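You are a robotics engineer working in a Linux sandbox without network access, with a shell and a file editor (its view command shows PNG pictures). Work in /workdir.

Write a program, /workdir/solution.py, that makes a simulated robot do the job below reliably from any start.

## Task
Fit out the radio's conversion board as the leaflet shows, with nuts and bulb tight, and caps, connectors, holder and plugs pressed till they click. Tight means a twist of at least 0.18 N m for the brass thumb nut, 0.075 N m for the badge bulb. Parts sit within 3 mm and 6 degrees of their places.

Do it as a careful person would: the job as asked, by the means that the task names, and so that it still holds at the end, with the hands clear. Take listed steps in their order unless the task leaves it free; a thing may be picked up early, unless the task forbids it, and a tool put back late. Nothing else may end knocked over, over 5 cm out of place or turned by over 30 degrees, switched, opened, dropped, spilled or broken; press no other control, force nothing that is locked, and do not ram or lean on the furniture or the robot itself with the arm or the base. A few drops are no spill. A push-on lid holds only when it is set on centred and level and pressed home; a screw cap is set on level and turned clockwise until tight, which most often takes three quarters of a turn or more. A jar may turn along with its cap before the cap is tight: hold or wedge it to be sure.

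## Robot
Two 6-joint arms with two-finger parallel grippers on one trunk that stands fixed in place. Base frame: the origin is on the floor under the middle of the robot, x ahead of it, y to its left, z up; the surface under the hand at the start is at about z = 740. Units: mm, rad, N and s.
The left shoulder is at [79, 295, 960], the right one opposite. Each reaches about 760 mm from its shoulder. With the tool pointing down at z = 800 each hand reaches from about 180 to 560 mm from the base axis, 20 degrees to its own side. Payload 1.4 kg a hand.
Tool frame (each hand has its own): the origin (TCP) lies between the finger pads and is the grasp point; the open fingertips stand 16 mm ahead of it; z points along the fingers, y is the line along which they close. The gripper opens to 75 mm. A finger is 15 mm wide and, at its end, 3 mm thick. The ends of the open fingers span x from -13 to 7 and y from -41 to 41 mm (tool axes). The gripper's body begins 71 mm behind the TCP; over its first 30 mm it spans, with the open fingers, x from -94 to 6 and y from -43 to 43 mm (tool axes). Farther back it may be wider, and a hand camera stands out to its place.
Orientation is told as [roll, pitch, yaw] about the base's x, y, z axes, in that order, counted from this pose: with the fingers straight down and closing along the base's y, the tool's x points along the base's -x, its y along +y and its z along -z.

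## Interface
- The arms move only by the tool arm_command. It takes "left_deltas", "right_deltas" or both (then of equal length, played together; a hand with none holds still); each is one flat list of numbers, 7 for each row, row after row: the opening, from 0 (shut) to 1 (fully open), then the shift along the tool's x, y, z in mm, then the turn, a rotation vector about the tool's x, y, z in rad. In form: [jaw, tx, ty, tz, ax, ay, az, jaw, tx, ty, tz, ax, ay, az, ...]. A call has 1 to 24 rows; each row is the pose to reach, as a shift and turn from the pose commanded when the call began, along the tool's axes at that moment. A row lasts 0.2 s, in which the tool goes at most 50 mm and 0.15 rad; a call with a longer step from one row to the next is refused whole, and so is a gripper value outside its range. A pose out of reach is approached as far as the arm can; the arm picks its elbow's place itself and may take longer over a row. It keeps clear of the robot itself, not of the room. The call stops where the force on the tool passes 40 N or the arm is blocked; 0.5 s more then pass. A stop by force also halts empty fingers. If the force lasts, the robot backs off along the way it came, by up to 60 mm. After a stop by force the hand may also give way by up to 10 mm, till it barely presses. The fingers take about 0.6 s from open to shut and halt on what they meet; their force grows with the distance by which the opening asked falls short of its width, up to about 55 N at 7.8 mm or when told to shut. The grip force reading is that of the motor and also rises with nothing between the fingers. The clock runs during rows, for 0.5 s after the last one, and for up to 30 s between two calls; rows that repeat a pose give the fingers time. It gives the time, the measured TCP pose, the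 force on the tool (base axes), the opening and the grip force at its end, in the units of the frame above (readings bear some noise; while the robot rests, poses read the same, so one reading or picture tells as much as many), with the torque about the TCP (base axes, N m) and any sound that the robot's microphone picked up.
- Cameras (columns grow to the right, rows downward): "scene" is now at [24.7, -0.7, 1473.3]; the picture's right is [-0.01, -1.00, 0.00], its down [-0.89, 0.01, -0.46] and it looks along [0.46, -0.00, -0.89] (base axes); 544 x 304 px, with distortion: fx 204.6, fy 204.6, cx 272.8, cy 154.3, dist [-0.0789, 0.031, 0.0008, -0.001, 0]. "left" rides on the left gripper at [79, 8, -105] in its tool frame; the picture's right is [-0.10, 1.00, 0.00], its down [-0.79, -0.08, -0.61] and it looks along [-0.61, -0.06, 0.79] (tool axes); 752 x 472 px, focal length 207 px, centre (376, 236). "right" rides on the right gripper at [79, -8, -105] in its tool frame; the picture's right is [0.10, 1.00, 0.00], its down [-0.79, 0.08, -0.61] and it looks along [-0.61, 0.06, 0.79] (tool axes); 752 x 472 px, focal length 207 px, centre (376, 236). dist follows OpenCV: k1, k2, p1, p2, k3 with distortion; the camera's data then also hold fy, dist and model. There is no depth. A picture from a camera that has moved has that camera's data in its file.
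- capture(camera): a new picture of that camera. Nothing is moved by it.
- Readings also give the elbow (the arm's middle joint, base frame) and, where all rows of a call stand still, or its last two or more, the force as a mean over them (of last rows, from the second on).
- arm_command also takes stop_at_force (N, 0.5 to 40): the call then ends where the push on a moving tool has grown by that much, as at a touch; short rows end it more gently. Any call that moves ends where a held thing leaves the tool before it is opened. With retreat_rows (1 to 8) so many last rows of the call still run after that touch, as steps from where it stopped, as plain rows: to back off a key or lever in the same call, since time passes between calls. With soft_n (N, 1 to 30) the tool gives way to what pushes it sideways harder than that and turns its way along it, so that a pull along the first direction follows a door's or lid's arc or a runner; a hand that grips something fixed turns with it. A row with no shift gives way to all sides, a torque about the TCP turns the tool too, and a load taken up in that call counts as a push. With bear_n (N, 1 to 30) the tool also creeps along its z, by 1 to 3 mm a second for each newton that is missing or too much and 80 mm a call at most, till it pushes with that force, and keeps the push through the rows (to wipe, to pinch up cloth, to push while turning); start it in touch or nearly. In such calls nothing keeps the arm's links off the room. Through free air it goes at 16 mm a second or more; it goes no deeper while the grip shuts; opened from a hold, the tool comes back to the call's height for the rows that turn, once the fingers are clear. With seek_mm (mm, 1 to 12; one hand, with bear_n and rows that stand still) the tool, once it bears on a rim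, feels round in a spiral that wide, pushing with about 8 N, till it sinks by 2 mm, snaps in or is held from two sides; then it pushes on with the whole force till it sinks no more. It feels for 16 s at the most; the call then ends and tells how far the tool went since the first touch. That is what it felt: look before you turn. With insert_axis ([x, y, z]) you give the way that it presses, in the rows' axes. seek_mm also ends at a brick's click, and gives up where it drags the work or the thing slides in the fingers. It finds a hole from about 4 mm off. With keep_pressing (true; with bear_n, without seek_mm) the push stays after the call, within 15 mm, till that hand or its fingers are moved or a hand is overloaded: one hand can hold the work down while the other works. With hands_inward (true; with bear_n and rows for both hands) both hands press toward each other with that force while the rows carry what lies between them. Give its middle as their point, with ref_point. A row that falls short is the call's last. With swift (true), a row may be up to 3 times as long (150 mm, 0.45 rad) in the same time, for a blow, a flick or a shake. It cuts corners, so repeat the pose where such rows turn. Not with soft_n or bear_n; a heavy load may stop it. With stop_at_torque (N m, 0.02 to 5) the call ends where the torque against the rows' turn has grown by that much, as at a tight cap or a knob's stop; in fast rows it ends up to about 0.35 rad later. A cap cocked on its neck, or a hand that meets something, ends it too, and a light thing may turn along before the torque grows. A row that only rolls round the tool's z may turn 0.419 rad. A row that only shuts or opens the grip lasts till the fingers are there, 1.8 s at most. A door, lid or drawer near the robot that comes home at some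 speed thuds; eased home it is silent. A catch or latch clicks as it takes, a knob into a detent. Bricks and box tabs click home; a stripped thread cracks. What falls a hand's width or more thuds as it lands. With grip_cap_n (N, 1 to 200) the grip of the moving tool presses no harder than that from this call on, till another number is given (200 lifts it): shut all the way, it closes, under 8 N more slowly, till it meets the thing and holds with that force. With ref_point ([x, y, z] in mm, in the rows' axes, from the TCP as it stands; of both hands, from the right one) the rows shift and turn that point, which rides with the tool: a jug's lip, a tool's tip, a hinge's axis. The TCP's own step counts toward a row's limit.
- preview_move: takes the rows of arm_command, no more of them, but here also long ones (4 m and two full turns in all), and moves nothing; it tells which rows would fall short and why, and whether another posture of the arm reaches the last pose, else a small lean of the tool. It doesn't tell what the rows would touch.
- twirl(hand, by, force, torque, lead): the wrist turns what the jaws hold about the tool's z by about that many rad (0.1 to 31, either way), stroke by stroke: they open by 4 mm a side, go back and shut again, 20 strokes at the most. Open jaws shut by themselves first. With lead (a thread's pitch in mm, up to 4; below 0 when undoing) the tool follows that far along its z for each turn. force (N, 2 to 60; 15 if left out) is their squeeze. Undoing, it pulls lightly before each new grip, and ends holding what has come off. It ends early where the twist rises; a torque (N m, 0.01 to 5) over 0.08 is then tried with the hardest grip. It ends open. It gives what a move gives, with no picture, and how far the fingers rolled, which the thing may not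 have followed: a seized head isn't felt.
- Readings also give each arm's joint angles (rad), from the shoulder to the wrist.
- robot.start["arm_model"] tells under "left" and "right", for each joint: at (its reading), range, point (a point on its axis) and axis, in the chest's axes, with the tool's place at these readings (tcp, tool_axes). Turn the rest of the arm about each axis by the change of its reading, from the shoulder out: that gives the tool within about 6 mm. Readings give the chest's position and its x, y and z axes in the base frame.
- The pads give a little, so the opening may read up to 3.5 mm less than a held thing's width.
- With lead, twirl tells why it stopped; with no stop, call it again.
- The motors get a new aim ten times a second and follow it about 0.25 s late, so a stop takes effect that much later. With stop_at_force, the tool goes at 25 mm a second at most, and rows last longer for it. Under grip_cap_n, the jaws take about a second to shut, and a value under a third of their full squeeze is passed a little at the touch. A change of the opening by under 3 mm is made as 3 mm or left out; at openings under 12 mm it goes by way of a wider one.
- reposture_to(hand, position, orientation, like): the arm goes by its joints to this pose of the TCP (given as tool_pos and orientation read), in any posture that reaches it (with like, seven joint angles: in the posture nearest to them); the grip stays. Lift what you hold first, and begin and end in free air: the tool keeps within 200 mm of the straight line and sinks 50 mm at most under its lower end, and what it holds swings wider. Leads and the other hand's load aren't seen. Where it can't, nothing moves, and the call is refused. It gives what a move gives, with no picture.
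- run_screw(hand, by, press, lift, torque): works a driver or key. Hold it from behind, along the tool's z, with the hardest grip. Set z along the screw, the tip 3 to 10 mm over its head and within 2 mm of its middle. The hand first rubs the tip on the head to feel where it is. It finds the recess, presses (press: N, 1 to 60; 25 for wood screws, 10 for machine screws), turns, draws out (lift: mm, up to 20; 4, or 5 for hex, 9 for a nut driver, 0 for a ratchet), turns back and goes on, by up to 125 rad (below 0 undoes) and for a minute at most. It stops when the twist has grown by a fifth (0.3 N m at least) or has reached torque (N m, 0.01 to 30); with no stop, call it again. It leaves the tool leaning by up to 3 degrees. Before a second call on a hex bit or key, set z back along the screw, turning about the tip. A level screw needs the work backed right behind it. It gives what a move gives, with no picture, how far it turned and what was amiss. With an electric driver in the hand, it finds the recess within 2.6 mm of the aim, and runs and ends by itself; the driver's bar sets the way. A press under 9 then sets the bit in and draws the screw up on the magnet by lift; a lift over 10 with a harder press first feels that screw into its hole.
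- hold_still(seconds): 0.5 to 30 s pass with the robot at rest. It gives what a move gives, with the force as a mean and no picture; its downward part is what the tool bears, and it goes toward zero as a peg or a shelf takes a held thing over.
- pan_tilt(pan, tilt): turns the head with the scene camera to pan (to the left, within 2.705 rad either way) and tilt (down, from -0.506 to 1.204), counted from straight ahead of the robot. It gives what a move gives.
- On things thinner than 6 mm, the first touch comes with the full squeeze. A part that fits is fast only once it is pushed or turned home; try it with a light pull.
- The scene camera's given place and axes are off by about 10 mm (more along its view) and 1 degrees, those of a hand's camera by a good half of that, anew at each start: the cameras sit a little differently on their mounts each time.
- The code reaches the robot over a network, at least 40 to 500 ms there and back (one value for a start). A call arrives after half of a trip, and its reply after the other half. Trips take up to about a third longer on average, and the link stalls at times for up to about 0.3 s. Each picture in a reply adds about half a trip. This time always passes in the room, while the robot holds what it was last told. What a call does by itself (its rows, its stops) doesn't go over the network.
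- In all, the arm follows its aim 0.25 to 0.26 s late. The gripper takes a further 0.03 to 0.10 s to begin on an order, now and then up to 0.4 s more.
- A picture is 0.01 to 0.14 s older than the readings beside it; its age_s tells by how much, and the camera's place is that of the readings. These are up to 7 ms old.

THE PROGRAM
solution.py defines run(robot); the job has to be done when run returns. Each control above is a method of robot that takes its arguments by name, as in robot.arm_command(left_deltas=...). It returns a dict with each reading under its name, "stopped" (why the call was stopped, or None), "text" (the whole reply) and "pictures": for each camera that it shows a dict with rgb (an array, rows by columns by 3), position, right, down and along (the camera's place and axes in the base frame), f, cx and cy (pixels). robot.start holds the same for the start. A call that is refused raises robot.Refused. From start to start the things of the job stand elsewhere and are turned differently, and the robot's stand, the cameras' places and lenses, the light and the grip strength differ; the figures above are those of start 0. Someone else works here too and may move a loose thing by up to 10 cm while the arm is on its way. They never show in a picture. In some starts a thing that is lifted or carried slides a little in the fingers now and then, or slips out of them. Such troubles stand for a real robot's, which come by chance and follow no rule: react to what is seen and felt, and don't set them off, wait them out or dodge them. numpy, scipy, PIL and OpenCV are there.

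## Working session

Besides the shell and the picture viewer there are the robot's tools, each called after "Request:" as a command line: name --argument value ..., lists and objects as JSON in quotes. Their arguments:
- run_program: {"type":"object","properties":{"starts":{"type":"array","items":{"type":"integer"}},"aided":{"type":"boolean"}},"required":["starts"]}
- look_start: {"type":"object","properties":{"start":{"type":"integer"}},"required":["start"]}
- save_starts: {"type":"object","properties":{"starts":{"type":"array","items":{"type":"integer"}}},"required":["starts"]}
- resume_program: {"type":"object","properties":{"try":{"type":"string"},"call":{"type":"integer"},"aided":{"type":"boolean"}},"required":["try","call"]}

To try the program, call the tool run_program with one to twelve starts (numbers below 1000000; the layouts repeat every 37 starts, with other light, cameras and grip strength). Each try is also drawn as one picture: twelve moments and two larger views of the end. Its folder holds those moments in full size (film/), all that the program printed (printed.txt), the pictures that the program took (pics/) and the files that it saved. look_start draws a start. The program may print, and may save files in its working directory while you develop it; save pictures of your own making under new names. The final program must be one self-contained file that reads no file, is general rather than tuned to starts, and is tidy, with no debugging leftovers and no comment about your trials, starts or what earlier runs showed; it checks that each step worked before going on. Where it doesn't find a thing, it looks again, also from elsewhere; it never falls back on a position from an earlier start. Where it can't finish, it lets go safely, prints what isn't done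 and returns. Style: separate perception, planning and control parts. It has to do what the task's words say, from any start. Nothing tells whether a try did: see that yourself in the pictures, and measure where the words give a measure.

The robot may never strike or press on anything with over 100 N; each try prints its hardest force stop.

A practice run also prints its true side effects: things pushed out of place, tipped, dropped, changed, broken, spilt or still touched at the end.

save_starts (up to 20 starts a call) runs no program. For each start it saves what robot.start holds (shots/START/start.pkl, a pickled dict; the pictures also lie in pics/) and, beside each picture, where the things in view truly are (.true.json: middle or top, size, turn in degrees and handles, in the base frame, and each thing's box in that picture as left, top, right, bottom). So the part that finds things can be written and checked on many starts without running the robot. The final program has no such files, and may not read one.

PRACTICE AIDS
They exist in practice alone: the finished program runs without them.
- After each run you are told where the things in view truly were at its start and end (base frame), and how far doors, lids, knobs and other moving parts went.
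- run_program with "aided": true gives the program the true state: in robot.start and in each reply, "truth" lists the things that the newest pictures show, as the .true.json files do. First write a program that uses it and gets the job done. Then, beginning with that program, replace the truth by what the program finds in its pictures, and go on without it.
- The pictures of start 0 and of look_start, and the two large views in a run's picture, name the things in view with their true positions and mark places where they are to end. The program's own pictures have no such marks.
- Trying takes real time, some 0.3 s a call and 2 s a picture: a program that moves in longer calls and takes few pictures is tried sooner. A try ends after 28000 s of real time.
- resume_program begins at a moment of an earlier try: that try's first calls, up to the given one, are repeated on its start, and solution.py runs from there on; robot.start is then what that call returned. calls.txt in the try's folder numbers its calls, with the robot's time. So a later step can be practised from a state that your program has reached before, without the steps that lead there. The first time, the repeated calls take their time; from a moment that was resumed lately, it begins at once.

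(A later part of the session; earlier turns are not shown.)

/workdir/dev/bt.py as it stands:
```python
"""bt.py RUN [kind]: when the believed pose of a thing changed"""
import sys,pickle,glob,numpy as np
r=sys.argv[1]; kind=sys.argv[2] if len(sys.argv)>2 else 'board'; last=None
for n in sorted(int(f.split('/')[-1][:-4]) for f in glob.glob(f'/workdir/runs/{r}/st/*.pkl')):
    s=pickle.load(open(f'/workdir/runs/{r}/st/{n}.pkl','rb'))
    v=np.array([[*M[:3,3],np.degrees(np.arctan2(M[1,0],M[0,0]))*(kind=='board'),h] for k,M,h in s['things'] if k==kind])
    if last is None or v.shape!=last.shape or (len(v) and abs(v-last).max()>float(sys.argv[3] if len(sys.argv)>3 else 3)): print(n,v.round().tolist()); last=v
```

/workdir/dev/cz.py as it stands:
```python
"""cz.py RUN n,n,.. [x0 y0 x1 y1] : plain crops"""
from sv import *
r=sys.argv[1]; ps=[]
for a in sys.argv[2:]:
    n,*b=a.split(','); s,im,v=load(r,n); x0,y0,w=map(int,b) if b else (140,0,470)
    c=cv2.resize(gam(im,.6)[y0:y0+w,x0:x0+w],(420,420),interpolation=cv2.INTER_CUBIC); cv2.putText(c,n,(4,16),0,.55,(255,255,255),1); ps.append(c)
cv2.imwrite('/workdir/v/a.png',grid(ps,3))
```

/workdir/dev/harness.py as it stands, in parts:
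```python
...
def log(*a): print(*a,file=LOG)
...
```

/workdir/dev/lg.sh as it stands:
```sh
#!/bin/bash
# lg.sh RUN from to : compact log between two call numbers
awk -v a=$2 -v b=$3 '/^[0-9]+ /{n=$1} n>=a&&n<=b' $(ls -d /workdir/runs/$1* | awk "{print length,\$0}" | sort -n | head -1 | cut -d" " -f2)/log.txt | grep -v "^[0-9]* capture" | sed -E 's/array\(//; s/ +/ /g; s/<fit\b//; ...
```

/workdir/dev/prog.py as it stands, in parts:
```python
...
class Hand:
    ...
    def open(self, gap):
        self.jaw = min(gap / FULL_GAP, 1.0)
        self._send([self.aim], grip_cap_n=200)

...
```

```bash
cd /workdir && dev/lg.sh 039_start151 660 702 140 | grep -v "fit board"; cd dev; python cz.py 039_start151 $(ls ../runs/039_start151/st | grep pkl | sed 's/.pkl//' | sort -n | awk '$1>=676 && $1<=706' | tail -9)
```

```text
 fit power supply 395 0.75 4 [-0.1 -0.1 -0.2 -0.4 -0.3 -0.2]
661 927s l glide<pick<fetch 3 [630.6 265.3 770.9] F [-0.3 0.4 1.4]  gap 70.8 0.0
662 928s l glide<pick<fetch 3 [631.3 265.3 754.2] F [-6.1 -1. 1.4]  gap 70.8 0.0
 fit power supply 203 0.60 2 [0.1 -0.4 -0.1 -0. -0.1 -0.3]
664 930s l close<pick<fetch 2 [632.5 264.2 754.9] F [1.21 1.18 1.89]  gap 43.4 50.9
665 932s l glide<rise<pick 3 [630.1 265.7 772.7] F [1.9 0.3 -5.7]  gap 43.3 50.5
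 fit power supply 206 0.56 2 [2.1 0.6 2. -1.2 2. -1.9]
 fit power supply 206 0.56 1 [2.1 0.7 2.1 -1.3 2. -1.9]
 fit power supply 206 0.57 1 [2.1 0.7 2.1 -1.3 1.9 -1.9]
667 936s l travel<lay<fetch 17 [499.6 325.6 843. ] F [6.2 1.6 -2.3]  gap 43.3 50.4
668 940s l travel<lay<fetch 16 [414.6 419.2 784.3] F [0. 1.1 0.7]  gap 43.3 51.1
 fit power supply 206 0.62 0 [-0.1 0.1 -0.1 -0.1 -0. 0. ]
 fit power supply 206 0.62 0 [-0.1 0.1 -0.2 -0.2 -0.1 0. ]
 fit power supply 206 0.61 0 [-0.1 0.1 -0.3 -0.3 -0.1 0. ]
670 941s l glide<lay<fetch 3 [413.2 421.7 768.4] F [-2.3 0.2 -0.1]  gap 43.3 50.6
671 942s l glide<lay<fetch 3 [413.5 422.2 766.5] F [-4. -0.8 1.2]  gap 43.3 50.4
672 944s l open<let_go<lay 1 [413.4 422.6 766.9] F [-1.5 0.23 1.08]  gap 52.4 0.1
673 945s l glide<withdraw<let_go 4 [415.9 412.3 792.5] F [0.4 -0.5 -2. ]  gap 52.4 0.2
 fit power supply 344 0.51 4 [1.6 -1.6 0.5 1.1 0. -1.7]
675 948s l travel<observe<cord_by 10 [383.4 449.9 851.6] F [-0.6 0. -2. ]  gap 75.0 0.1
 CORD False
 LEG power supply [422. 398. 756.] left yaw -81 tilt 20 -> yaw -89 tilt 20 final lean 0.00 width 43
677 953s l travel<pick<fetch 16 [348.7 422.6 850.4] F [-2.5 -0.2 0.7]  gap 57.0 0.1
678 956s l travel<pick<fetch 15 [403.2 430.2 798.3] F [-0.9 0.4 2.1]  gap 57.0 0.0
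 fit power supply 264 0.71 6 [0.5 -1.6 -0.9 -0.6 -0.2 0.2]
680 958s l glide<pick<fetch 3 [401.2 429.4 780.2] F [-1.3 -1.7 2.2]  gap 57.0 0.1
681 959s l glide<pick<fetch 3 [402.7 430.1 764.9] F [-0.3 -0.3 0.9]  gap 57.0 0.0
 fit power supply 276 0.72 4 [-0.1 -0.5 -0.1 -0.5 0.1 0. ]
683 961s l close<pick<fetch 2 [402.6 429.1 764.3] F [0.5 0.85 2.24]  gap 42.7 50.8
684 962s l glide<rise<pick 3 [402. 429. 786.4] F [0.2 -0.3 -4.2]  gap 42.7 51.1
 fit power supply 275 0.85 1 [-0.1 0.1 0. -0.3 -0.1 0.1]
 LEAD IN
686 966s l travel<come_over 18 [484.7 174.4 880.4] F [-8. 2.1 -2.9]  gap 42.7 50.8
687 970s l travel<come_over 17 [389.9 -80.8 817.8] F [-1.5 2.5 -0.9]  gap 42.7 50.9
688 972s l travel<come_over 7 [466.3 27.4 849.8] F [-8.6 5.2 -3.1]  gap 42.7 51.2
 fit power supply 275 0.93 0 [-0.1 -0.3 -0.2 -0.1 -0. -0. ]
690 974s l glide<come_over 5 [464.6 22.9 797.4] F [-1.7 1.5 -0.4]  gap 42.7 51.3
 at [0.5 0.3 17.2 0.2 0. 0.3]
 fit amplifier 506 0.70 2 [0.5 -0.6 -0.4 0.2 -0.1 0.1]
 fit power supply 275 0.82 0 [-0.1 -0.5 -0.3 0.1 0.1 0. ]
 seen [0.3 0.2 17.4 0.1 0.1 0.3] slid [0.3 0.4 0.2] sd [0.1 0.6] 
692 976s l glide 3 [465.2 23. 788.8] F [1.8 -0.7 -0.6]  gap 42.7 51.2
 at [0.1 -0.2 8.9 -0.1 0.1 0.1]
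 fit amplifier 519 0.66 3 [0.1 -0.5 -0.1 0.2 -0.2 -0.1]
 fit power supply 275 0.83 0 [-0. -0.3 -0.1 0.1 0.1 -0. ]
 seen [0.1 -0. 8.8 -0. 0.1 0.1] slid [0.3 0.4 0.2] sd [0.1 0.5] 
694 978s l glide 4 [465.5 22.5 780.8] F [-5.6 4.7 2.9]  gap 42.7 51.1
 at [-0.2 -0.5 0.8 0. 0.1 0.1]
 fit amplifier 522 0.57 4 [0.1 -0.5 -0.3 0.3 -0.2 -0.1]
 fit power supply 253 0.90 1 [-0.1 -0.5 -0.1 0.1 0. 0. ]
 seen [-0.4 -0.3 1.1 -0. 0.1 0. ] slid [0.2 0.5 0.2] sd [0.1 0.5] 
696 979s l open<let_go 1 [464.8 22.9 780.5] F [-5.12 3.79 2.97]  gap 51.7 0.0
697 981s l glide<withdraw<let_go 4 [467.6 27.5 809.8] F [0.3 0. -1.4]  gap 51.7 0.0
 fit power supply 244 0.83 4 [-0.3 -2. -1.8 -0.2 -0.5 0.4]
 RESTS [-1.44 0.15 -1.35 -0.49 0.2 0.4 ] 
CHECKPOINT 698
STEP clear_cord 11 power supply
699 984s l travel<observe<cord_by 14 [428.4 -33.6 855.8] F [-2.9 2.7 0.4]  gap 74.8 0.1
 CORD False
CHECKPOINT 700
STEP fit 12 clamp bar
701 988s l travel<observe<cord_by 8 [375.3 187.8 809. ] F [2. -1.5 -1.1]  gap 74.8 0.0
 CORD False
 LEG clamp bar [391. 226. 746.] left yaw -8 tilt 20 -> yaw 1 tilt 20 final lean -0.00 width 22
```

View /workdir/v/a.png

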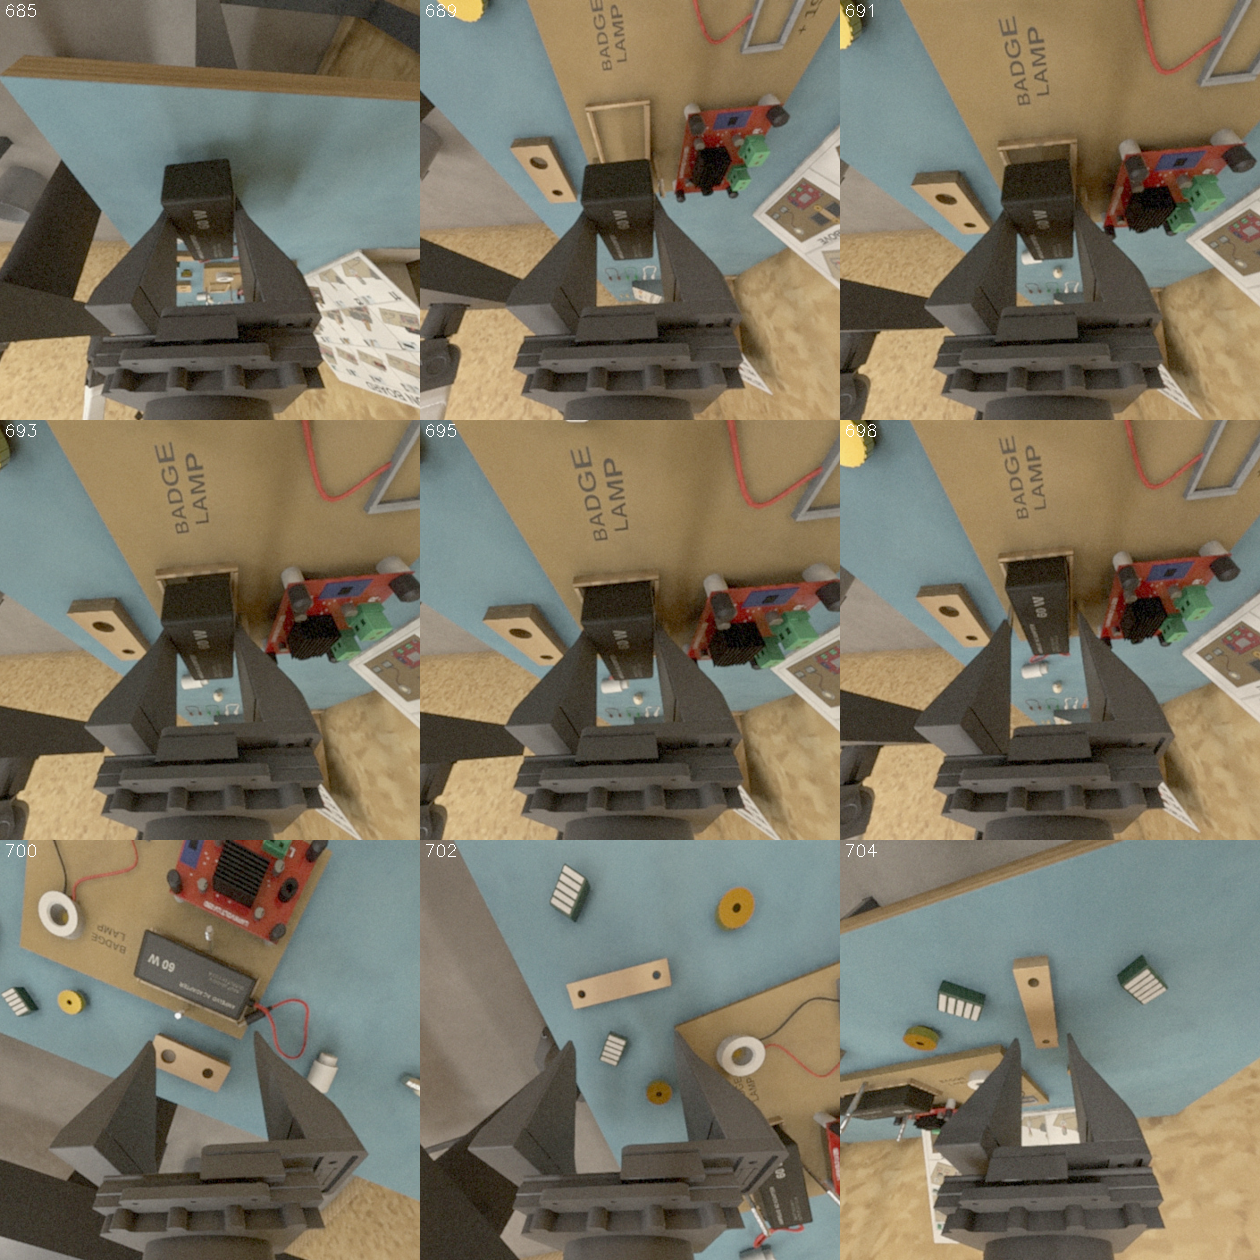

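```bash
cd /workdir && sed -n 1,351p src/b_models.py | grep -v '^$' | sed -n 75,300p
```

```text
        for z, r in ((self.z1, self.r1), (self.z0, self.r0))[:1 + self.bulky]:
            if r > step / 2:
                n = int(np.clip(2 * np.pi * r / step, 8, 32))
                spokes = rot("z", np.arange(n) * 2 * np.pi / n)
                yield self.centre + r * spokes[:, :, 0] + z * UP, spokes[:, :, 1]
        e = eye - self.centre
        cosine = (self.r0 + self.flare * (e[2] - self.z0)) / norm(e[:2])
        if abs(cosine) < 1:
            for u in rot("z", np.arctan2(e[1], e[0]) + np.arccos(cosine) * np.r_[1, -1])[:, :, 0]:
                yield from _dots_on_line(self.centre + u * self.r0 + self.z0 * UP,
                                         self.centre + u * self.r1 + self.z1 * UP, step)
    def distance(self, points):
        p = points - self.centre
        out = norm(p[..., :2], axis=-1) - max(self.r0, self.r1)
        over = np.maximum(self.z0 - p[..., 2], p[..., 2] - self.z1)
        return np.where((out > 0) & (over > 0), np.hypot(out, over), np.maximum(out, over))
def _dots_on_line(a, b, step):
    length = norm(b - a)
    if length > 0.8 * step:
        n = min(int(length / step) + 1, 40)
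        yield a + np.outer((np.arange(n) + 0.7) / (n + 0.4), b - a), np.tile(unit(b - a), (n, 1))
def slab(xy, size, z0, z1):
    return [(xy[0] + i * size[0] / 2, xy[1] + j * size[1] / 2, z)
            for i in (-1, 1) for j in (-1, 1) for z in (z0, z1)]
def block(xy, size, z0, z1, colour, **looks):
    return Prism(slab(xy, size, z0, z1), colour, **looks)
def rod(xy, radius, z0, z1, colour, **looks):
    return Cone(xy, (z0, radius), (z1, radius), colour, **looks)
def hole(xy, radius, z, colour):
    return rod(xy, radius, z - 0.05, z + 0.05, colour)
def lathe(profile, colour, **looks):
    return [Cone((0, 0), a, b, colour, **looks) for a, b in zip(profile, profile[1:]) if b[0] > a[0]]
def fence(xy, inner, wall, z0, z1, colour, bevel, **looks):
    """Four walls round a pocket, with a bevel that leads into it."""
    section = [(0, z0), (0, z1 - bevel), (bevel, z1), (wall, z1), (wall, z0)]
    return [Prism([(xy[0] + i * (inner[0] / 2 + out), xy[1] + j * (inner[1] / 2 + out), z)
                   for out, z in section for i, j in ends], colour, **looks)
            for ends in (((1, 1), (1, -1)), ((-1, 1), (-1, -1)), ((1, 1), (-1, 1)), ((1, -1), (-1, -1)))]
# One finger by levels along the tool's z: (z, rear edge, thickness); the front edge is at x = 6.
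FINGER = np.array([(15.4, -4.7, 3.2), (0, -17.4, 5.7), (-8, -22.6, 7), (-40, -43.5, 19.7), (-62, -90, 23)])
FINGER_FRONT, FULL_GAP = 6.0, 75.0
PAD_POINTS = np.array([(x, 0, z) for x in (-4, 0, 2.5, 4.5) for z in (4, 8, 11, 13.5)])    # between the pads
def finger(side, gap):
    return [Prism([(x, side * (gap / 2 + y), z) for z, rear, thick in FINGER[levels]
                   for x in (FINGER_FRONT, rear) for y in (0, thick)], GREY, sharp=sharp, shade=0)
            for levels, sharp in ((slice(0, 3), True), (slice(2, 4), True), (slice(3, 5), False))]
FINGER_SOLIDS = {side: finger(side, 0) for side in (1, -1)}
PALM_SOLIDS = [block((-44, 0), (100, 90), -100, -62, GREY)]
CAMERA_AT = np.array([79.0, 0.0, -105.0])
TRUNK_FRONT, TRUNK_TOP, SHOULDER_RADIUS = 170.0, 905.0, 80.0
def _finger_balls():
    for z in (13.8, 11, 7.5, 4, 0, -5, -11, -18, -26, -35, -45, -55):
        rear, thick = (np.interp(-z, -FINGER[:, 0], FINGER[:, k]) for k in (1, 2))
        r = thick / 2
        for x in np.linspace(FINGER_FRONT - r, rear + r, int((FINGER_FRONT - rear) / thick) + 2):
            yield x, r, z, r
FINGER_BALLS = np.array(list(_finger_balls()))
PALM_BALLS = np.array(
    [(x, y, z, 10) for x in np.linspace(-85, -3, 6) for y in np.linspace(-36, 36, 5) for z in (-71, -92)]
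    + [(-88, y, -68, 15) for y in np.linspace(-32, 32, 5)]
    + [(-44, 0, z, r) for z, r in ((-125, 36), (-165, 36), (-205, 40), (-240, 48))]
    + [(x, 0, -126, 13) for x in (10, 30, 50)] + [(86, y, -115, 21.5) for y in (-8, 8)])
def gripper_balls(gap):
    """Spheres (x, y, z, radius) that fill the gripper, in the tool frame."""
    balls = FINGER_BALLS + (0, gap / 2, 0, 0)
    return np.vstack([balls, balls * (1, -1, 1, 1), PALM_BALLS])
def gripper_bodies(tool, gap):
    return [(PALM_SOLIDS, tool)] + [(solids, tool @ pose(p=(0, side * gap / 2, 0)))
                                    for side, solids in FINGER_SOLIDS.items()]
@dataclass(frozen=True)
class Grip:
    """Where a part is held: the fingers close along its "x" or "y" over `point`,
    which then lies `depth` ahead of the TCP."""
    axis: str
    width: float
    point: tuple
    depth: float
@dataclass(frozen=True)
class Thread:
    """How a part is screwed home."""
    pitch: float
    squeeze: float
    tight: float    # the twist that counts as tight, with a margin
    limit: float    # the rise of the twist at which a stroke is stopped
    push: float     # on the last turn, so that what the part is screwed into doesn't turn along
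UPRIGHT, UPSIDE_DOWN, ON_SIDE, ON_BACK = np.eye(3), rot("x", np.pi), rot("y", np.pi / 2), rot("x", -np.pi / 2)
ON_NECK_AND_RIM = rot("y", 49 * DEG)
@dataclass(eq=False)
class Kind:
    """A kind of thing. Its frame stands at the middle of its foot, as it is fitted."""
    name: str
    solids: list
    palette: tuple = ()         # the colours by which it is spotted
    count: int = 1
    rests: tuple = (UPRIGHT,)   # the ways in which it can lie, the usual one first
    turns: int = 1              # how often it looks the same in a turn about z; 0 if round
    grips: tuple = ()
    squeeze: float = 40.0
    entry: float = 0.0          # how deep it goes into its place
    approach: float = 12.0      # from how far over that it has to come straight down
    retreat: float = 16.0       # how far the open fingers draw back from it before they rise
    stop: float = 0.0           # how far over its seat it rests till it is pressed or screwed
    capture: float = 2.0        # from how far aside it still slides in
    clicks: bool = False
    thread: Thread = None
    self_righting: float = 0.0  # the lean from which it safely settles upright
    lean: float = 0.0           # how far it may lean about its x when it is taken or let go
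    tilt_cost: float = 0.3      # how much a tool tilted by 45 degrees hampers fitting it
    cord_free: tuple = ()       # sizes of the areas round its middle in which the cord would be caught
    def __post_init__(self):
        self.corners = np.vstack([s.corners for s in self.solids])
        self.low, self.high = self.corners.min(0), self.corners.max(0)
        self.middle = (self.low + self.high) / 2
        self.radius = norm(self.corners - self.middle, axis=1).max()
    @property
    def hull(self):
        """Points that fill its bounding box."""
        ticks = [np.linspace(a, b, int((b - a) / 16) + 2) for a, b in zip(self.low, self.high)]
        return np.stack(np.meshgrid(*ticks), -1).reshape(-1, 3)
    def resting(self, R, xy, floor=TABLE):
        """The pose with axes R and the middle over xy, touching the floor."""
        middle, lowest = R @ self.middle, (R[..., 2, :] @ self.corners.T).min(-1)
        return pose(R, (np.asarray(xy) @ np.eye(2, 3) - middle) * (1, 1, 0)
                    + np.multiply.outer(floor - lowest, UP))
BOARD_TOP, POST_TOP, STUD_TOP, PCB = 15.0, 41.0, 75.0, 1.6
AMP_AT, TRAY_AT, SEAT_AT = np.array([-62.65, -44.9]), np.array([-58.5, 52.5]), (86, 50.5)
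CLIPS_AT, STUDS_AT = [(44, -52), (100, -52)], [TRAY_AT + (0, y) for y in (34, -34)]
AMP_HOLES = [(x, y) for y in (32, -32) for x in (-49, 49)]
SOCKETS_AT, JACK_AT = [(-18, -27), (18, -27)], (-42, 0)
CORD_ROOT, CORD_LENGTH = np.array([-65.0, 0.0, 17.0]), 230.0    # from the power supply to the plug
OPEN_FINGERS = Kind("open fingers", finger(1, FULL_GAP) + finger(-1, FULL_GAP))
BOARD = Kind("board", [
    block((0, 0), (260, 190), 3, BOARD_TOP, MDF),
    *[rod(AMP_AT + xy, 1.8, BOARD_TOP, POST_TOP, WHITE) for xy in AMP_HOLES],
    *[rod(xy, 2.7, BOARD_TOP, STUD_TOP, STEEL, sharp=False) for xy in STUDS_AT],
    *fence(TRAY_AT, (112.8, 44.7), 4.1, BOARD_TOP, 22, (165, 120, 72), 2, shade=0.5),
    *[s for xy in CLIPS_AT for s in fence(xy, (30.9, 20.8), 3, BOARD_TOP, 20.2, (135, 128, 122), 1.2, shade=0.6)],
    rod(SEAT_AT, 18, BOARD_TOP, 27, WHITE), hole(SEAT_AT, 9.1, 27, (100, 85, 65))])
LEAFLET = Kind("leaflet", [
    Prism([(x, y, z) for x, z in outline for y in (-212, 212)], colour, sharp=sharp, shade=0.1)
    for outline, colour, sharp in ((((0, 0), (0, 4), (75, 124), (76, 122)), WHITE, True),
                                   (((75, 124), (76, 122), (170, 276), (171, 274)), WHITE, False),
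                                   (((2, 0), (171, 272), (175, 0)), MDF, False))])
STAND = Kind("stand", [
    block((0, 0), (40, 100), 0, 17, WOOD),
    hole((0, 27), 9.75, 17, (120, 90, 55)), hole((0, -27), 7.5, 17, (120, 90, 55))], (WOOD,))
SPACER = Kind("spacer", [
    rod((0, 0), 6, 0, 14, WHITE), *[hole((0, 0), 2.3, z, (90, 85, 75)) for z in (0, 14)]],
    (WHITE, CREAM), count=4, rests=(UPRIGHT, ON_SIDE), turns=0, grips=(Grip("y", 12, (0, 0, 8), 9),),
    entry=26, self_righting=25 * DEG)
AMP = Kind("amplifier", [
    block((0, 0), (110, 76), 0, PCB, RED), *[hole(xy, 2.45, PCB, MAT) for xy in AMP_HOLES],
    block((0, 9), (38, 26), PCB, 23, (16, 14, 12)), block((46, 0), (15.4, 28.5), PCB, 2.1, BLUE),
    rod(JACK_AT, 7, PCB, 13, BLACK), hole(JACK_AT, 3.5, 13, (8, 6, 6)),
    *[s for xy in SOCKETS_AT for s in fence(xy, (15.6, 10.6), 2.25, PCB, 8.8, GREEN, 1, shade=0.6)],
    *[rod((x, y), 4, PCB, 9.7, STEEL) for x in (-27, 27) for y in (-11, 24.3)]],
    (RED, BLACK, GREEN, BLUE), grips=(Grip("y", 26, (0, 9, 15), 6), Grip("x", 38, (0, 7, 17), 8)), squeeze=50, entry=12)
CAP = Kind("cap", [
    *lathe([(0, 5.9), (13.1, 5.9), (15, 4)], BLACK, shade=0.6), hole((0, 0), 2.7, 0, (22, 20, 18))],
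    (BLACK,), count=4, rests=(ON_SIDE, UPRIGHT, UPSIDE_DOWN), turns=0, grips=(Grip("y", 12, (0, 0, 7.5), 9.5),),
    squeeze=55, entry=10.4, stop=1.5, clicks=True, self_righting=25 * DEG)
TERMINAL = Kind("terminal block", [
    block((0, 0), (15.2, 10.2), 0, 7, GREEN), block((0, 0), (17, 13), 7, 22, GREEN),
    *[block((x, y), (4, 0.1), 10, 15, (35, 50, 25)) for x in (-4, 4) for y in (-6.5, 6.5)],
    *[hole((x, 0), 2.5, 22, STEEL) for x in (-4, 4)]],
    (GREEN,), count=2, rests=(ON_BACK, UPRIGHT, ON_SIDE, UPSIDE_DOWN), turns=2,
    grips=(Grip("x", 17, (0, 0, 15), 9), Grip("y", 13, (0, 0, 15), 9)),
    squeeze=55, entry=7, stop=6, capture=1.5, clicks=True, self_righting=10 * DEG, tilt_cost=0.8)
SUPPLY = Kind("power supply", [
    Prism(slab((0, 0), (110, 42.3), 1.5, 30.5) + slab((0, 0), (107, 39.3), 0, 32), BLACK),
    block((-60, 0), (10, 7.5), 13, 20.5, BLACK),
    *[block(xy, size, 32, 32.1, PRINT, sharp=False) for xy, size in (((32, -1), (24, 7.5)), ((-18, 10), (57, 4)))]],
    (BLACK,), grips=tuple(Grip("y", 43, (x, 0, 21), 3) for x in (0, -17, 17, -28, 28)), squeeze=55, entry=5.6,
    approach=58, lean=20 * DEG, cord_free=((90, 66),))
BAR = Kind("clamp bar", [
    block((0, 0), (22, 90), 0, 12, WOOD),
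    *[hole((0, y), 3.65, z, (60, 50, 35)) for y in (-34, 34) for z in (0, 12)]],
    (WOOD,), rests=(UPRIGHT, ON_SIDE), turns=2, grips=(Grip("x", 22, (0, 0, 6.5), 9.5),), entry=28,
    cord_free=((22, 88), (42, 28)))
NUT = Kind("thumb nut", [
    *lathe([(0, 7.7), (7, 7.7), (7, 13), (15, 13)], BRASS, shade=0.55, glint=GLINTING_BRASS),
    *[hole((0, 0), 3.1, z, (30, 25, 10)) for z in (0, 15)]],
    (BRASS, GLINTING_BRASS), count=2, rests=(UPRIGHT, UPSIDE_DOWN, ON_SIDE, ON_NECK_AND_RIM), turns=0,
    grips=(Grip("y", 26, (0, 0, 11), 8),), entry=16, stop=5.5, thread=Thread(1.0, 50, 0.35, 0.4, 0),
    cord_free=((36, 22), (22, 36)))
PLUG = Kind("plug", [
    rod((0, 0), 2.75, 0, 9, STEEL, sharp=False),
    *lathe([(9, 5.8), (30.5, 5.8), (30.5, 4.2), (40.5, 2.4)], BLACK)],
    (BLACK,), rests=(ON_SIDE,), turns=0, grips=(Grip("y", 11.6, (0, 0, 21), 9.5),),
    squeeze=55, entry=9, retreat=70, stop=8, clicks=True)
LEVER = Kind("lever connector", [
    block((0, 0), (30, 20), 0, 12.5, DARK_GREEN),
    *[block((5.67 * i, 0), (4.3, 16.3), 12.5, 14, WHITE) for i in range(-2, 3)]],
    (DARK_GREEN, PALE_GREEN, WHITE), count=2, rests=(UPRIGHT, ON_BACK, ON_SIDE, UPSIDE_DOWN), turns=2,
    grips=(Grip("y", 20, (0, 0, 11.5), 10), Grip("x", 30, (0, 0, 11.5), 10)),
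    squeeze=55, entry=5, stop=4, capture=1.5, clicks=True)
HOLDER = Kind("lamp holder", [
    *lathe([(0, 9), (11, 9), (11, 13.1), (45.3, 13.1)], WHITE, shade=0.3),
    hole((0, 0), 6.3, 45.3, (140, 125, 110))],
    (WHITE, CREAM), rests=(ON_SIDE, UPRIGHT, UPSIDE_DOWN), turns=0, grips=(Grip("y", 26, (0, 0, 30), 4),),
    squeeze=55, entry=11.5, stop=10, clicks=True, self_righting=8 * DEG)
BULB = Kind("bulb", [
    rod((0, 0), 5.9, 0, 20.4, STEEL, sharp=False),
    *lathe([(20.4, 6.9), (26.6, 11.2), (46.3, 11.2), (52.6, 8.6), (56, 3.2)], CREAM, shade=0.1)],
    (WHITE, CREAM), rests=(ON_SIDE,), turns=0, grips=(Grip("y", 22.4, (0, 0, 37), 5.5),), squeeze=20,
    entry=18, stop=5, thread=Thread(2.0, 35, 0.1, 0.25, 22))
# Room on and beside the board that will be taken up.
FITTINGS = Kind("fittings", [
    block(AMP_AT, (110, 76), BOARD_TOP, 52, RED), block(TRAY_AT, (110, 43), BOARD_TOP, 47, BLACK),
    block(TRAY_AT, (26, 94), 47, STUD_TOP, WOOD)])
CORD_ARCH = Kind("cord", [Prism(
    [(-95, -60, 95), (-95, -30, 95), (-140, -60, 85), (-110, 20, 90), (-125, 58, 40), (-170, -40, 60),
     (-170, 55, 60), (-180, -40, 0), (-180, 55, 0), (-125, -60, 0), (-125, 58, 0)], BLACK)])
LOOSE_KINDS = (AMP, SUPPLY, STAND, BAR, LEVER, BULB, HOLDER, NUT, TERMINAL, PLUG, SPACER, CAP)
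```

```bash
cd /workdir && dev/lg.sh 039_start164 495 545 150 | grep -v "fit board"; cd dev; python cz.py 039_start164 $(ls ../runs/039_start164/st | grep pkl | sed 's/.pkl//' | sort -n | awk '$1>=515 && $1<=545' | tail -9)
```

```text
495 839s l glide<rise<pick 3 [642.8 304.5 784.6] F [5.5 0.6 -3.7]  gap 42.6 51.8
 fit power supply 116 0.79 0 [0.9 -0.1 -0.1 1.1 0.5 -0.8]
497 844s l travel<lay<fetch 17 [420.3 199.5 787.6] F [-2.1 0.4 1.3]  gap 42.6 51.6
 fit power supply 116 0.74 0 [-0.2 -0. 0.4 0.1 -0.4 -0.1]
499 846s l glide<lay<fetch 4 [424.1 201.2 771.9] F [-2.7 1. 2.3]  gap 42.6 51.4
500 848s l glide<lay<fetch 3 [427.3 201. 769.4] F [-2.2 1.2 1.6]  gap 42.6 51.5
501 849s l open<let_go<lay 1 [429.9 200.2 771.8] F [-1.17 0.24 0.81]  gap 50.8 0.1
502 850s l glide<withdraw<let_go 4 [422.1 194.9 801.8] F [1.6 1. -4.7]  gap 50.8 0.1
 fit power supply 213 0.88 1 [-0.5 -0.8 0.6 0.4 0.2 -0.4]
504 856s l travel<observe<cord_by 21 [453. 171. 847.1] F [-5.4 4. 0.4]  gap 74.6 0.1
 CORD False
 LEG power supply [450. 209. 756.] left yaw 5 tilt -10 -> yaw 90 tilt -10 final lean 0.17 width 43
506 863s l travel<pick<fetch 17 [485.8 209.9 795.4] F [5.5 -1.2 -1.4]  gap 56.8 0.1
 fit power supply 256 0.96 3 [-0.4 0.2 0.9 0.1 -0.1 0.1]
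508 865s l glide<pick<fetch 2 [484.9 207.9 783.8] F [-8. 0.9 0.6]  gap 56.8 0.0
509 867s l glide<pick<fetch 3 [486.8 207.9 767.1] F [-7.4 0.3 1.3]  gap 56.8 0.1
 fit power supply 266 0.92 2 [-0. 0.2 0.5 0.1 -0.2 0. ]
511 869s l settle<pick<fetch 4 [483.5 207.2 763.6] F [2.1 1.2 -0.7]  gap 56.8 0.1
512 871s l settle<pick<fetch 4 [487.1 206.3 765.5] F [-9.4 2.2 2.1]  gap 56.8 0.1
513 872s l settle<pick<fetch 4 [486.9 207.4 766.7] F [-7.7 1. 1.1]  gap 56.8 0.2
514 874s l settle<pick<fetch 4 [484.4 208.2 765.1] F [-0.9 -0.4 -0.2]  gap 56.8 0.1
515 875s l close<pick<fetch 2 [484.4 208.6 765.1] F [2.96 -0.27 0.87]  gap 42.6 51.9
516 877s l glide<rise<pick 3 [487.5 209.6 785.2] F [9.5 -1.9 -3.8]  gap 42.6 51.7
 fit power supply 268 0.90 0 [-0.5 0. 0.4 0.1 -0.2 0.1]
 LEAD IN
518 881s l travel<come_over 15 [543.4 165.5 835.5] F [-0.7 0.7 -3.3]  gap 42.6 51.7
519 885s l travel<come_over 14 [611.1 135.1 819.6] F [-6.6 1.5 -0.8]  gap 42.6 52.5
520 887s l travel<come_over 7 [566.6 12.2 859.4] F [1.5 -0.7 -2.6]  gap 42.6 52.2
 fit power supply 225 0.83 2 [-0.1 -0.1 0. -0.2 -0.1 -0.1]
522 890s l glide<come_over 5 [572.6 7.7 814.3] F [-0.6 0.4 -1.7]  gap 42.6 51.5
 at [1.7 1.6 24.5 10. 0.2 0. ]
 fit amplifier 856 0.76 6 [0.4 -0.4 -0.3 0. 0.2 -0.1]
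 fit power supply 230 0.84 4 [-0.2 -0. 0.2 -0.3 -0.1 -0.1]
 seen [0.7 0.1 24.5 9.9 0. -0.1] slid [-0.8 -0.6 -0.1] sd [0.1 0.2] 
524 892s l glide 4 [575.5 11.4 802.8] F [-0.6 -0.7 -0.5]  gap 42.6 51.8
 at [-0.5 2.3 12.9 9.9 0.1 0.1]
 fit amplifier 922 0.74 5 [-0. -0.1 0.6 0. 0.1 -0.1]
 fit power supply 234 0.81 0 [-0. -0.1 0.2 -0. 0. -0. ]
 seen [-0.9 1.7 11.9 9.9 0.1 0.1] slid [-0.8 -0.6 -0. ] sd [0.1 0.2] 
526 895s l glide 4 [574.9 7.9 793.9] F [-9.4 4.3 3.1]  gap 42.6 52.2
 at [0.6 2.6 3.5 10. -0.2 0.1]
 fit amplifier 943 0.73 12 [0.2 -0. -0.8 0.1 0.2 -0.1]
 fit power supply 234 0.66 0 [-0.1 -0. 0.2 0. -0. -0. ]
 fit power supply 234 0.68 0 [-0.1 -0. 0.2 -0. -0. -0.1]
 fit power supply 234 0.69 0 [-0.1 -0. 0.3 -0.1 -0. -0.1]
 seen [1. 2.4 5.1 10. -0.2 -0.1] slid [-0.8 -0.6 -0. ] sd [0.1 0.2] 
528 897s l open<let_go 1 [577.4 6.9 795.1] F [-2.61 0.84 2.13]  gap 50.8 0.0
529 898s l glide<withdraw<let_go 4 [577.6 9.4 825.3] F [9. -3.7 -1.7]  gap 50.8 0.7
 fit power supply 319 0.62 11 [1.4 1.2 0. 2.5 -1.2 0.5]
 fit power supply 319 0.62 11 [1.4 1.2 0. 2.5 -1.2 0.5]
531 903s l park<travel<observe 17 [296.3 486.9 996.4] F [3.3 2.8 1.5]  gap 74.6 0.1
532 908s r travel<observe<views_of 17 [565.6 -10.7 901.9] F [-5.7 -2.5 -0.2]  gap 74.9 0.1
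 fit power supply 277 0.65 13 [-0.9 -1.1 4. 2.9 -0.5 0.1]
 fit power supply 277 0.65 13 [-0.9 -1.1 4. 2.9 -0.5 0.1]
534 913s r park<travel<observe 17 [298. -496.9 995.6] F [3.7 -2.6 0.9]  gap 74.9 0.0
535 917s l travel<observe<views_of 17 [555.3 -0.7 901.9] F [-6.3 2.1 0.5]  gap 74.6 0.0
 fit power supply 311 0.46 17 [-2.1 2. 5.6 2.3 0.3 -0.8]
 fit power supply 311 0.46 17 [-2.1 2. 5.6 2.3 0.3 -0.8]
 TROUBLE the power supply is not in its place
537 918s l open<recover<do 1 [555.4 -0.6 901.6] F [-4.01 1.98 0.19]  gap 74.6 0.0
538 920s l glide<recover<do 1 [554.9 -1.3 901.4] F [-1.5 0.2 0.5]  gap 74.6 0.1
539 924s l travel<observe<reclaim 20 [430.9 -52.9 900.1] F [2.2 -4.3 -0.4]  gap 74.6 0.2
 fit power supply 266 0.80 20 [-1. -2.1 4. 3.1 1. 0.4]
 fit power supply 274 0.77 17 [-1. -2. 3.9 3.1 1. 0.5]
 RESTS [0.92 -0.66 2.38 -0.91 2.94 0.44] 
CHECKPOINT 541
STEP clear_cord 11 power supply
542 930s l park<travel<observe 15 [464.4 314.4 956.8] F [-2. 1.4 -1.9]  gap 74.6 0.1
543 933s l park<travel<observe 15 [298.3 489.8 1000.2] F [3.4 2.1 1.8]  gap 74.6 0.1
544 937s r travel<observe<cord_by 15 [577.2 -90. 854. ] F [-0.4 0.4 1. ]  gap 74.9 0.0
 CORD False
 REVIEW cap [594. 178. 746.]
```

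View /workdir/v/a.png

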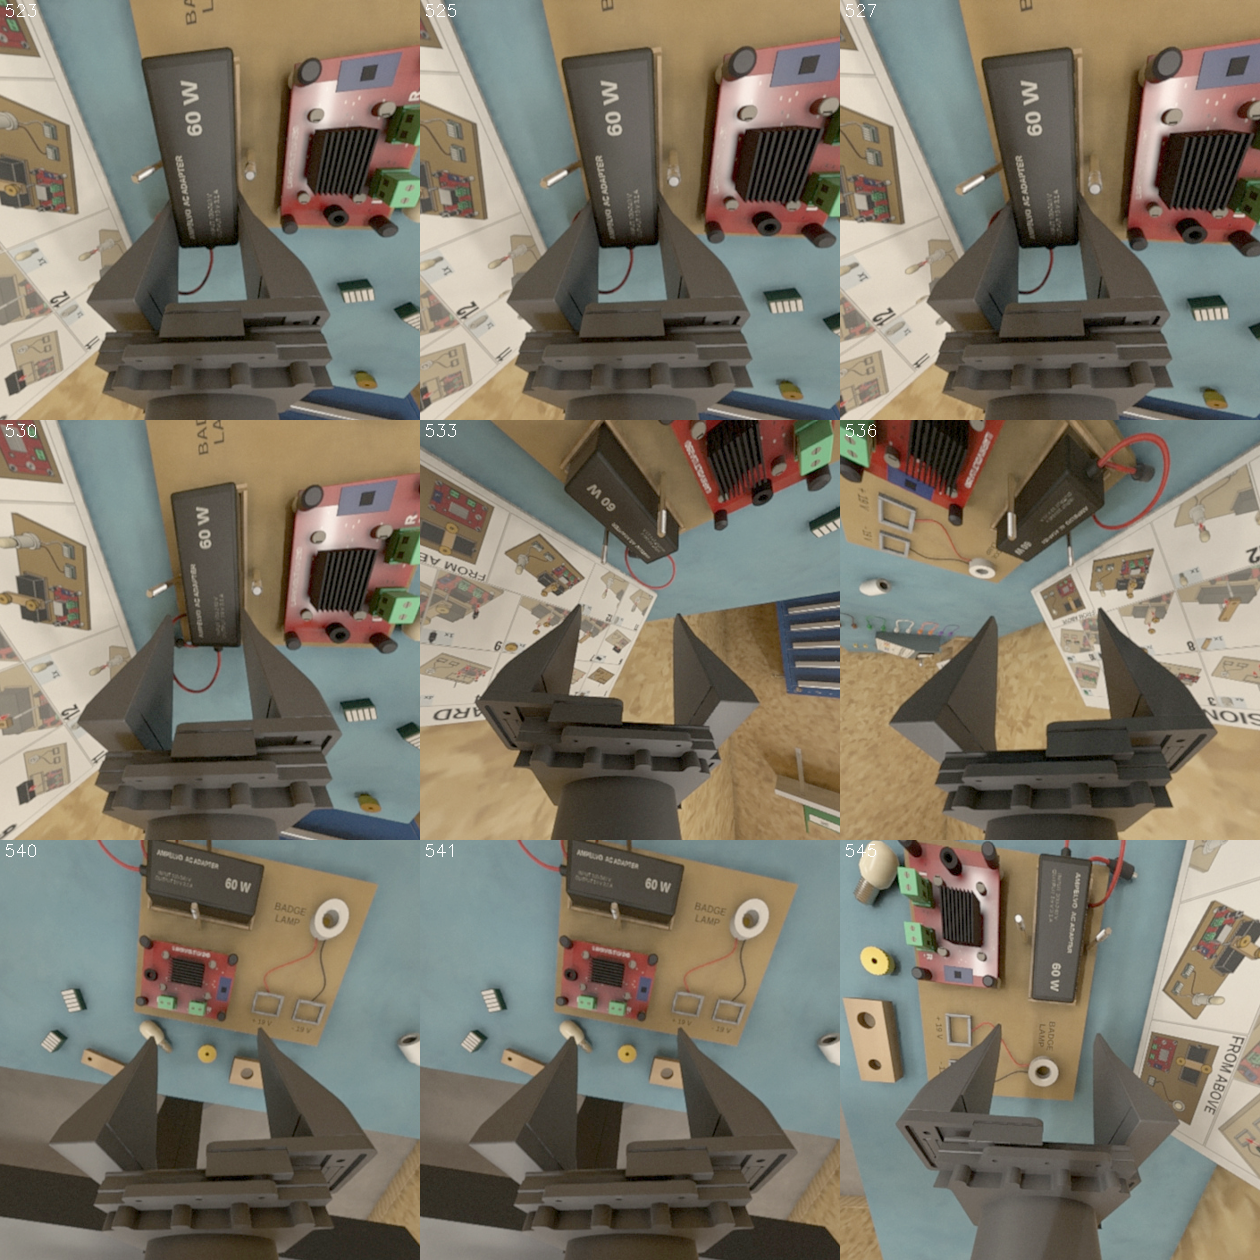

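```bash
cd /workdir && grep -E "^(clear_cord|fit 1[12])" runs/039_start164/sum.txt | cut -c1-300; cat > dev/cf.py <<'E'
import sys,re,glob,numpy as np,collections
D=collections.defaultdict(list)
for f in sorted(glob.glob('/workdir/runs/03[5-9]_*/log.txt')):
    L=open(f).read().split('\n')
    for i,l in enumerate(L):
        if l.strip().startswith('RESTS'):
            m=re.match(r'\s*fit ([a-z ]+) (\d+) ([\d.]+) (\d+)',L[i-1])
            if m: D[m[1]].append((int(m[4]),float(m[3]),f.split('/')[-2],re.sub(r'\s+',' ',l.strip())[6:]))
for k,v in D.items():
    s=np.array([x[0] for x in v]); print(k,len(v),np.percentile(s,[50,90,97,100]).round())
    if k in('power supply','amplifier','clamp bar','lever connector'):
        for x in sorted(v)[-4:]: print('    ',x)
E
python dev/cf.py; grep -n "surprise" src/d_vision.py; cat dev/harness.py | sed -n 1,200p | grep -n -A12 "def confirm"
```

```text
fit 11 power supply 451 [454: the power supply is not where it was] r s CORD H l H l ^ [536: the power supply is not in its place]
clear_cord 11 power supply 541 r r r s
fit 12 clamp bar 566 [596: the clamp bar is not in its place] [631: the clamp bar is not in its place] m m m m m [693: the clamp bar is not in its place] [728: the clamp bar is not in its place] [758: the clamp bar is not in its place] [788: the clamp bar is not in its place] m [822: the clamp bar i
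spacer 104 [1. 2. 4. 5.]
amplifier 26 [1. 2. 2. 3.]
     (2, 0.77, '039_start156', '[ 0.32 1.04 0.14 0.03 -0.04 -0.2 ]')
     (2, 0.77, '039_start165', '[ 0.77 0.75 0.01 -0.2 0. -0.19]')
     (2, 0.81, '039_start162', '[ 0.59 0.77 -0.03 -0.4 0.02 -0. ]')
     (3, 0.68, '039_start151', '[ 1.41 -0.13 -0.77 0.2 -0.15 0.23]')
cap 103 [2. 3. 4. 5.]
terminal block 52 [2. 4. 6. 9.]
power supply 37 [ 3.  8. 13. 17.]
     (9, 0.68, '039_start162', '[-2.36 -0.18 1.02 0.16 0.99 0.39]')
     (11, 0.8, '038_start126', '[ 0.91 -0.84 -1.3 -2.02 -2.09 -1.03]')
     (13, 0.75, '039_start163', '[ 1.75 0.31 -0.82 -1.73 -2.11 -1.58]')
     (17, 0.77, '039_start164', '[ 0.92 -0.66 2.38 -0.91 2.94 0.44]')
clamp bar 34 [ 2.  6.  9. 13.]
     (6, 0.78, '039_start161', '[-0.14 -1.91 1.33 -0.6 0. -0.19]')
     (7, 0.79, '038_start124', '[ 0.55 -1.86 1.6 -1.02 -0.25 0.08]')
     (9, 0.8, '039_start162', '[-0.4 -2.28 0.31 -0.35 -0.19 0.09]')
     (13, 0.65, '036_start18', '[ 1.16 1.08 1.66 -1.75 1.28 1.86]')
thumb nut 47 [1. 1. 2. 3.]
lever connector 50 [ 1.  5. 19. 32.]
     (6, 0.9, '039_start162', '[-0.67 0.05 0.84 0.26 1.66 0.24]')
     (7, 0.79, '039_start156', '[-0.18 -0.76 0.21 1.79 0.05 -0.06]')
     (30, 0.8, '038_start117', '[5.22 0.02 0.79 0.55 0.37 0.14]')
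     (32, 0.69, '038_start116', '[ 5.34 -0.05 0.01 -0.79 0.25 -0.35]')
lamp holder 25 [1. 4. 7. 9.]
bulb 24 [3. 7. 8. 9.]
plug 23 [1. 2. 2. 2.]
176:    surprise: float     # the squared size of the move, in spreads
```

```bash
cd /workdir && cat > dev/bm.py <<'E'
import re,glob,collections
for f in sorted(glob.glob('/workdir/runs/039_*/log.txt')):
    L=open(f).read().split('\n'); run=[]; out=[]; n=0
    for l in L:
        m=re.match(r'\s*fit board (\d+) ([\d.]+) (\d+)',l)
        if m: run.append((int(m[1]),float(m[2]),int(m[3]))); continue
        if len(run)>=4 and not (run[3][1]>0.3 and run[3][2]<6): out.append((n,run[0][0]))
        run=[]
        m=re.match(r'(\d+) ',l)
        if m: n=int(m[1])
    print(f.split('/')[-2],len(out),out[:9])
E
python dev/bm.py; python dev/bt.py 039_start167 | tail -8
```

```text
039_start148 0 []
039_start151 134 [(68, 345), (71, 697), (85, 493), (998, 116), (1000, 144), (1010, 708), (1015, 762), (1020, 160), (1023, 235)]
039_start152 0 []
039_start156 0 []
039_start158 0 []
039_start161 0 []
039_start162 0 []
039_start163 2 [(97, 590), (102, 816)]
039_start164 0 []
039_start165 1 [(523, 108)]
039_start166 0 []
039_start167 0 []
7 [[536.0, 72.0, 740.0, -87.0, 0.0]]
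9 [[525.0, 86.0, 740.0, -89.0, 0.0]]
20 [[520.0, 85.0, 740.0, -89.0, 0.0]]
26 [[517.0, 83.0, 740.0, -90.0, 0.0]]
560 [[502.0, 67.0, 740.0, -82.0, 0.0]]
990 [[504.0, 70.0, 740.0, -82.0, 0.0]]
```

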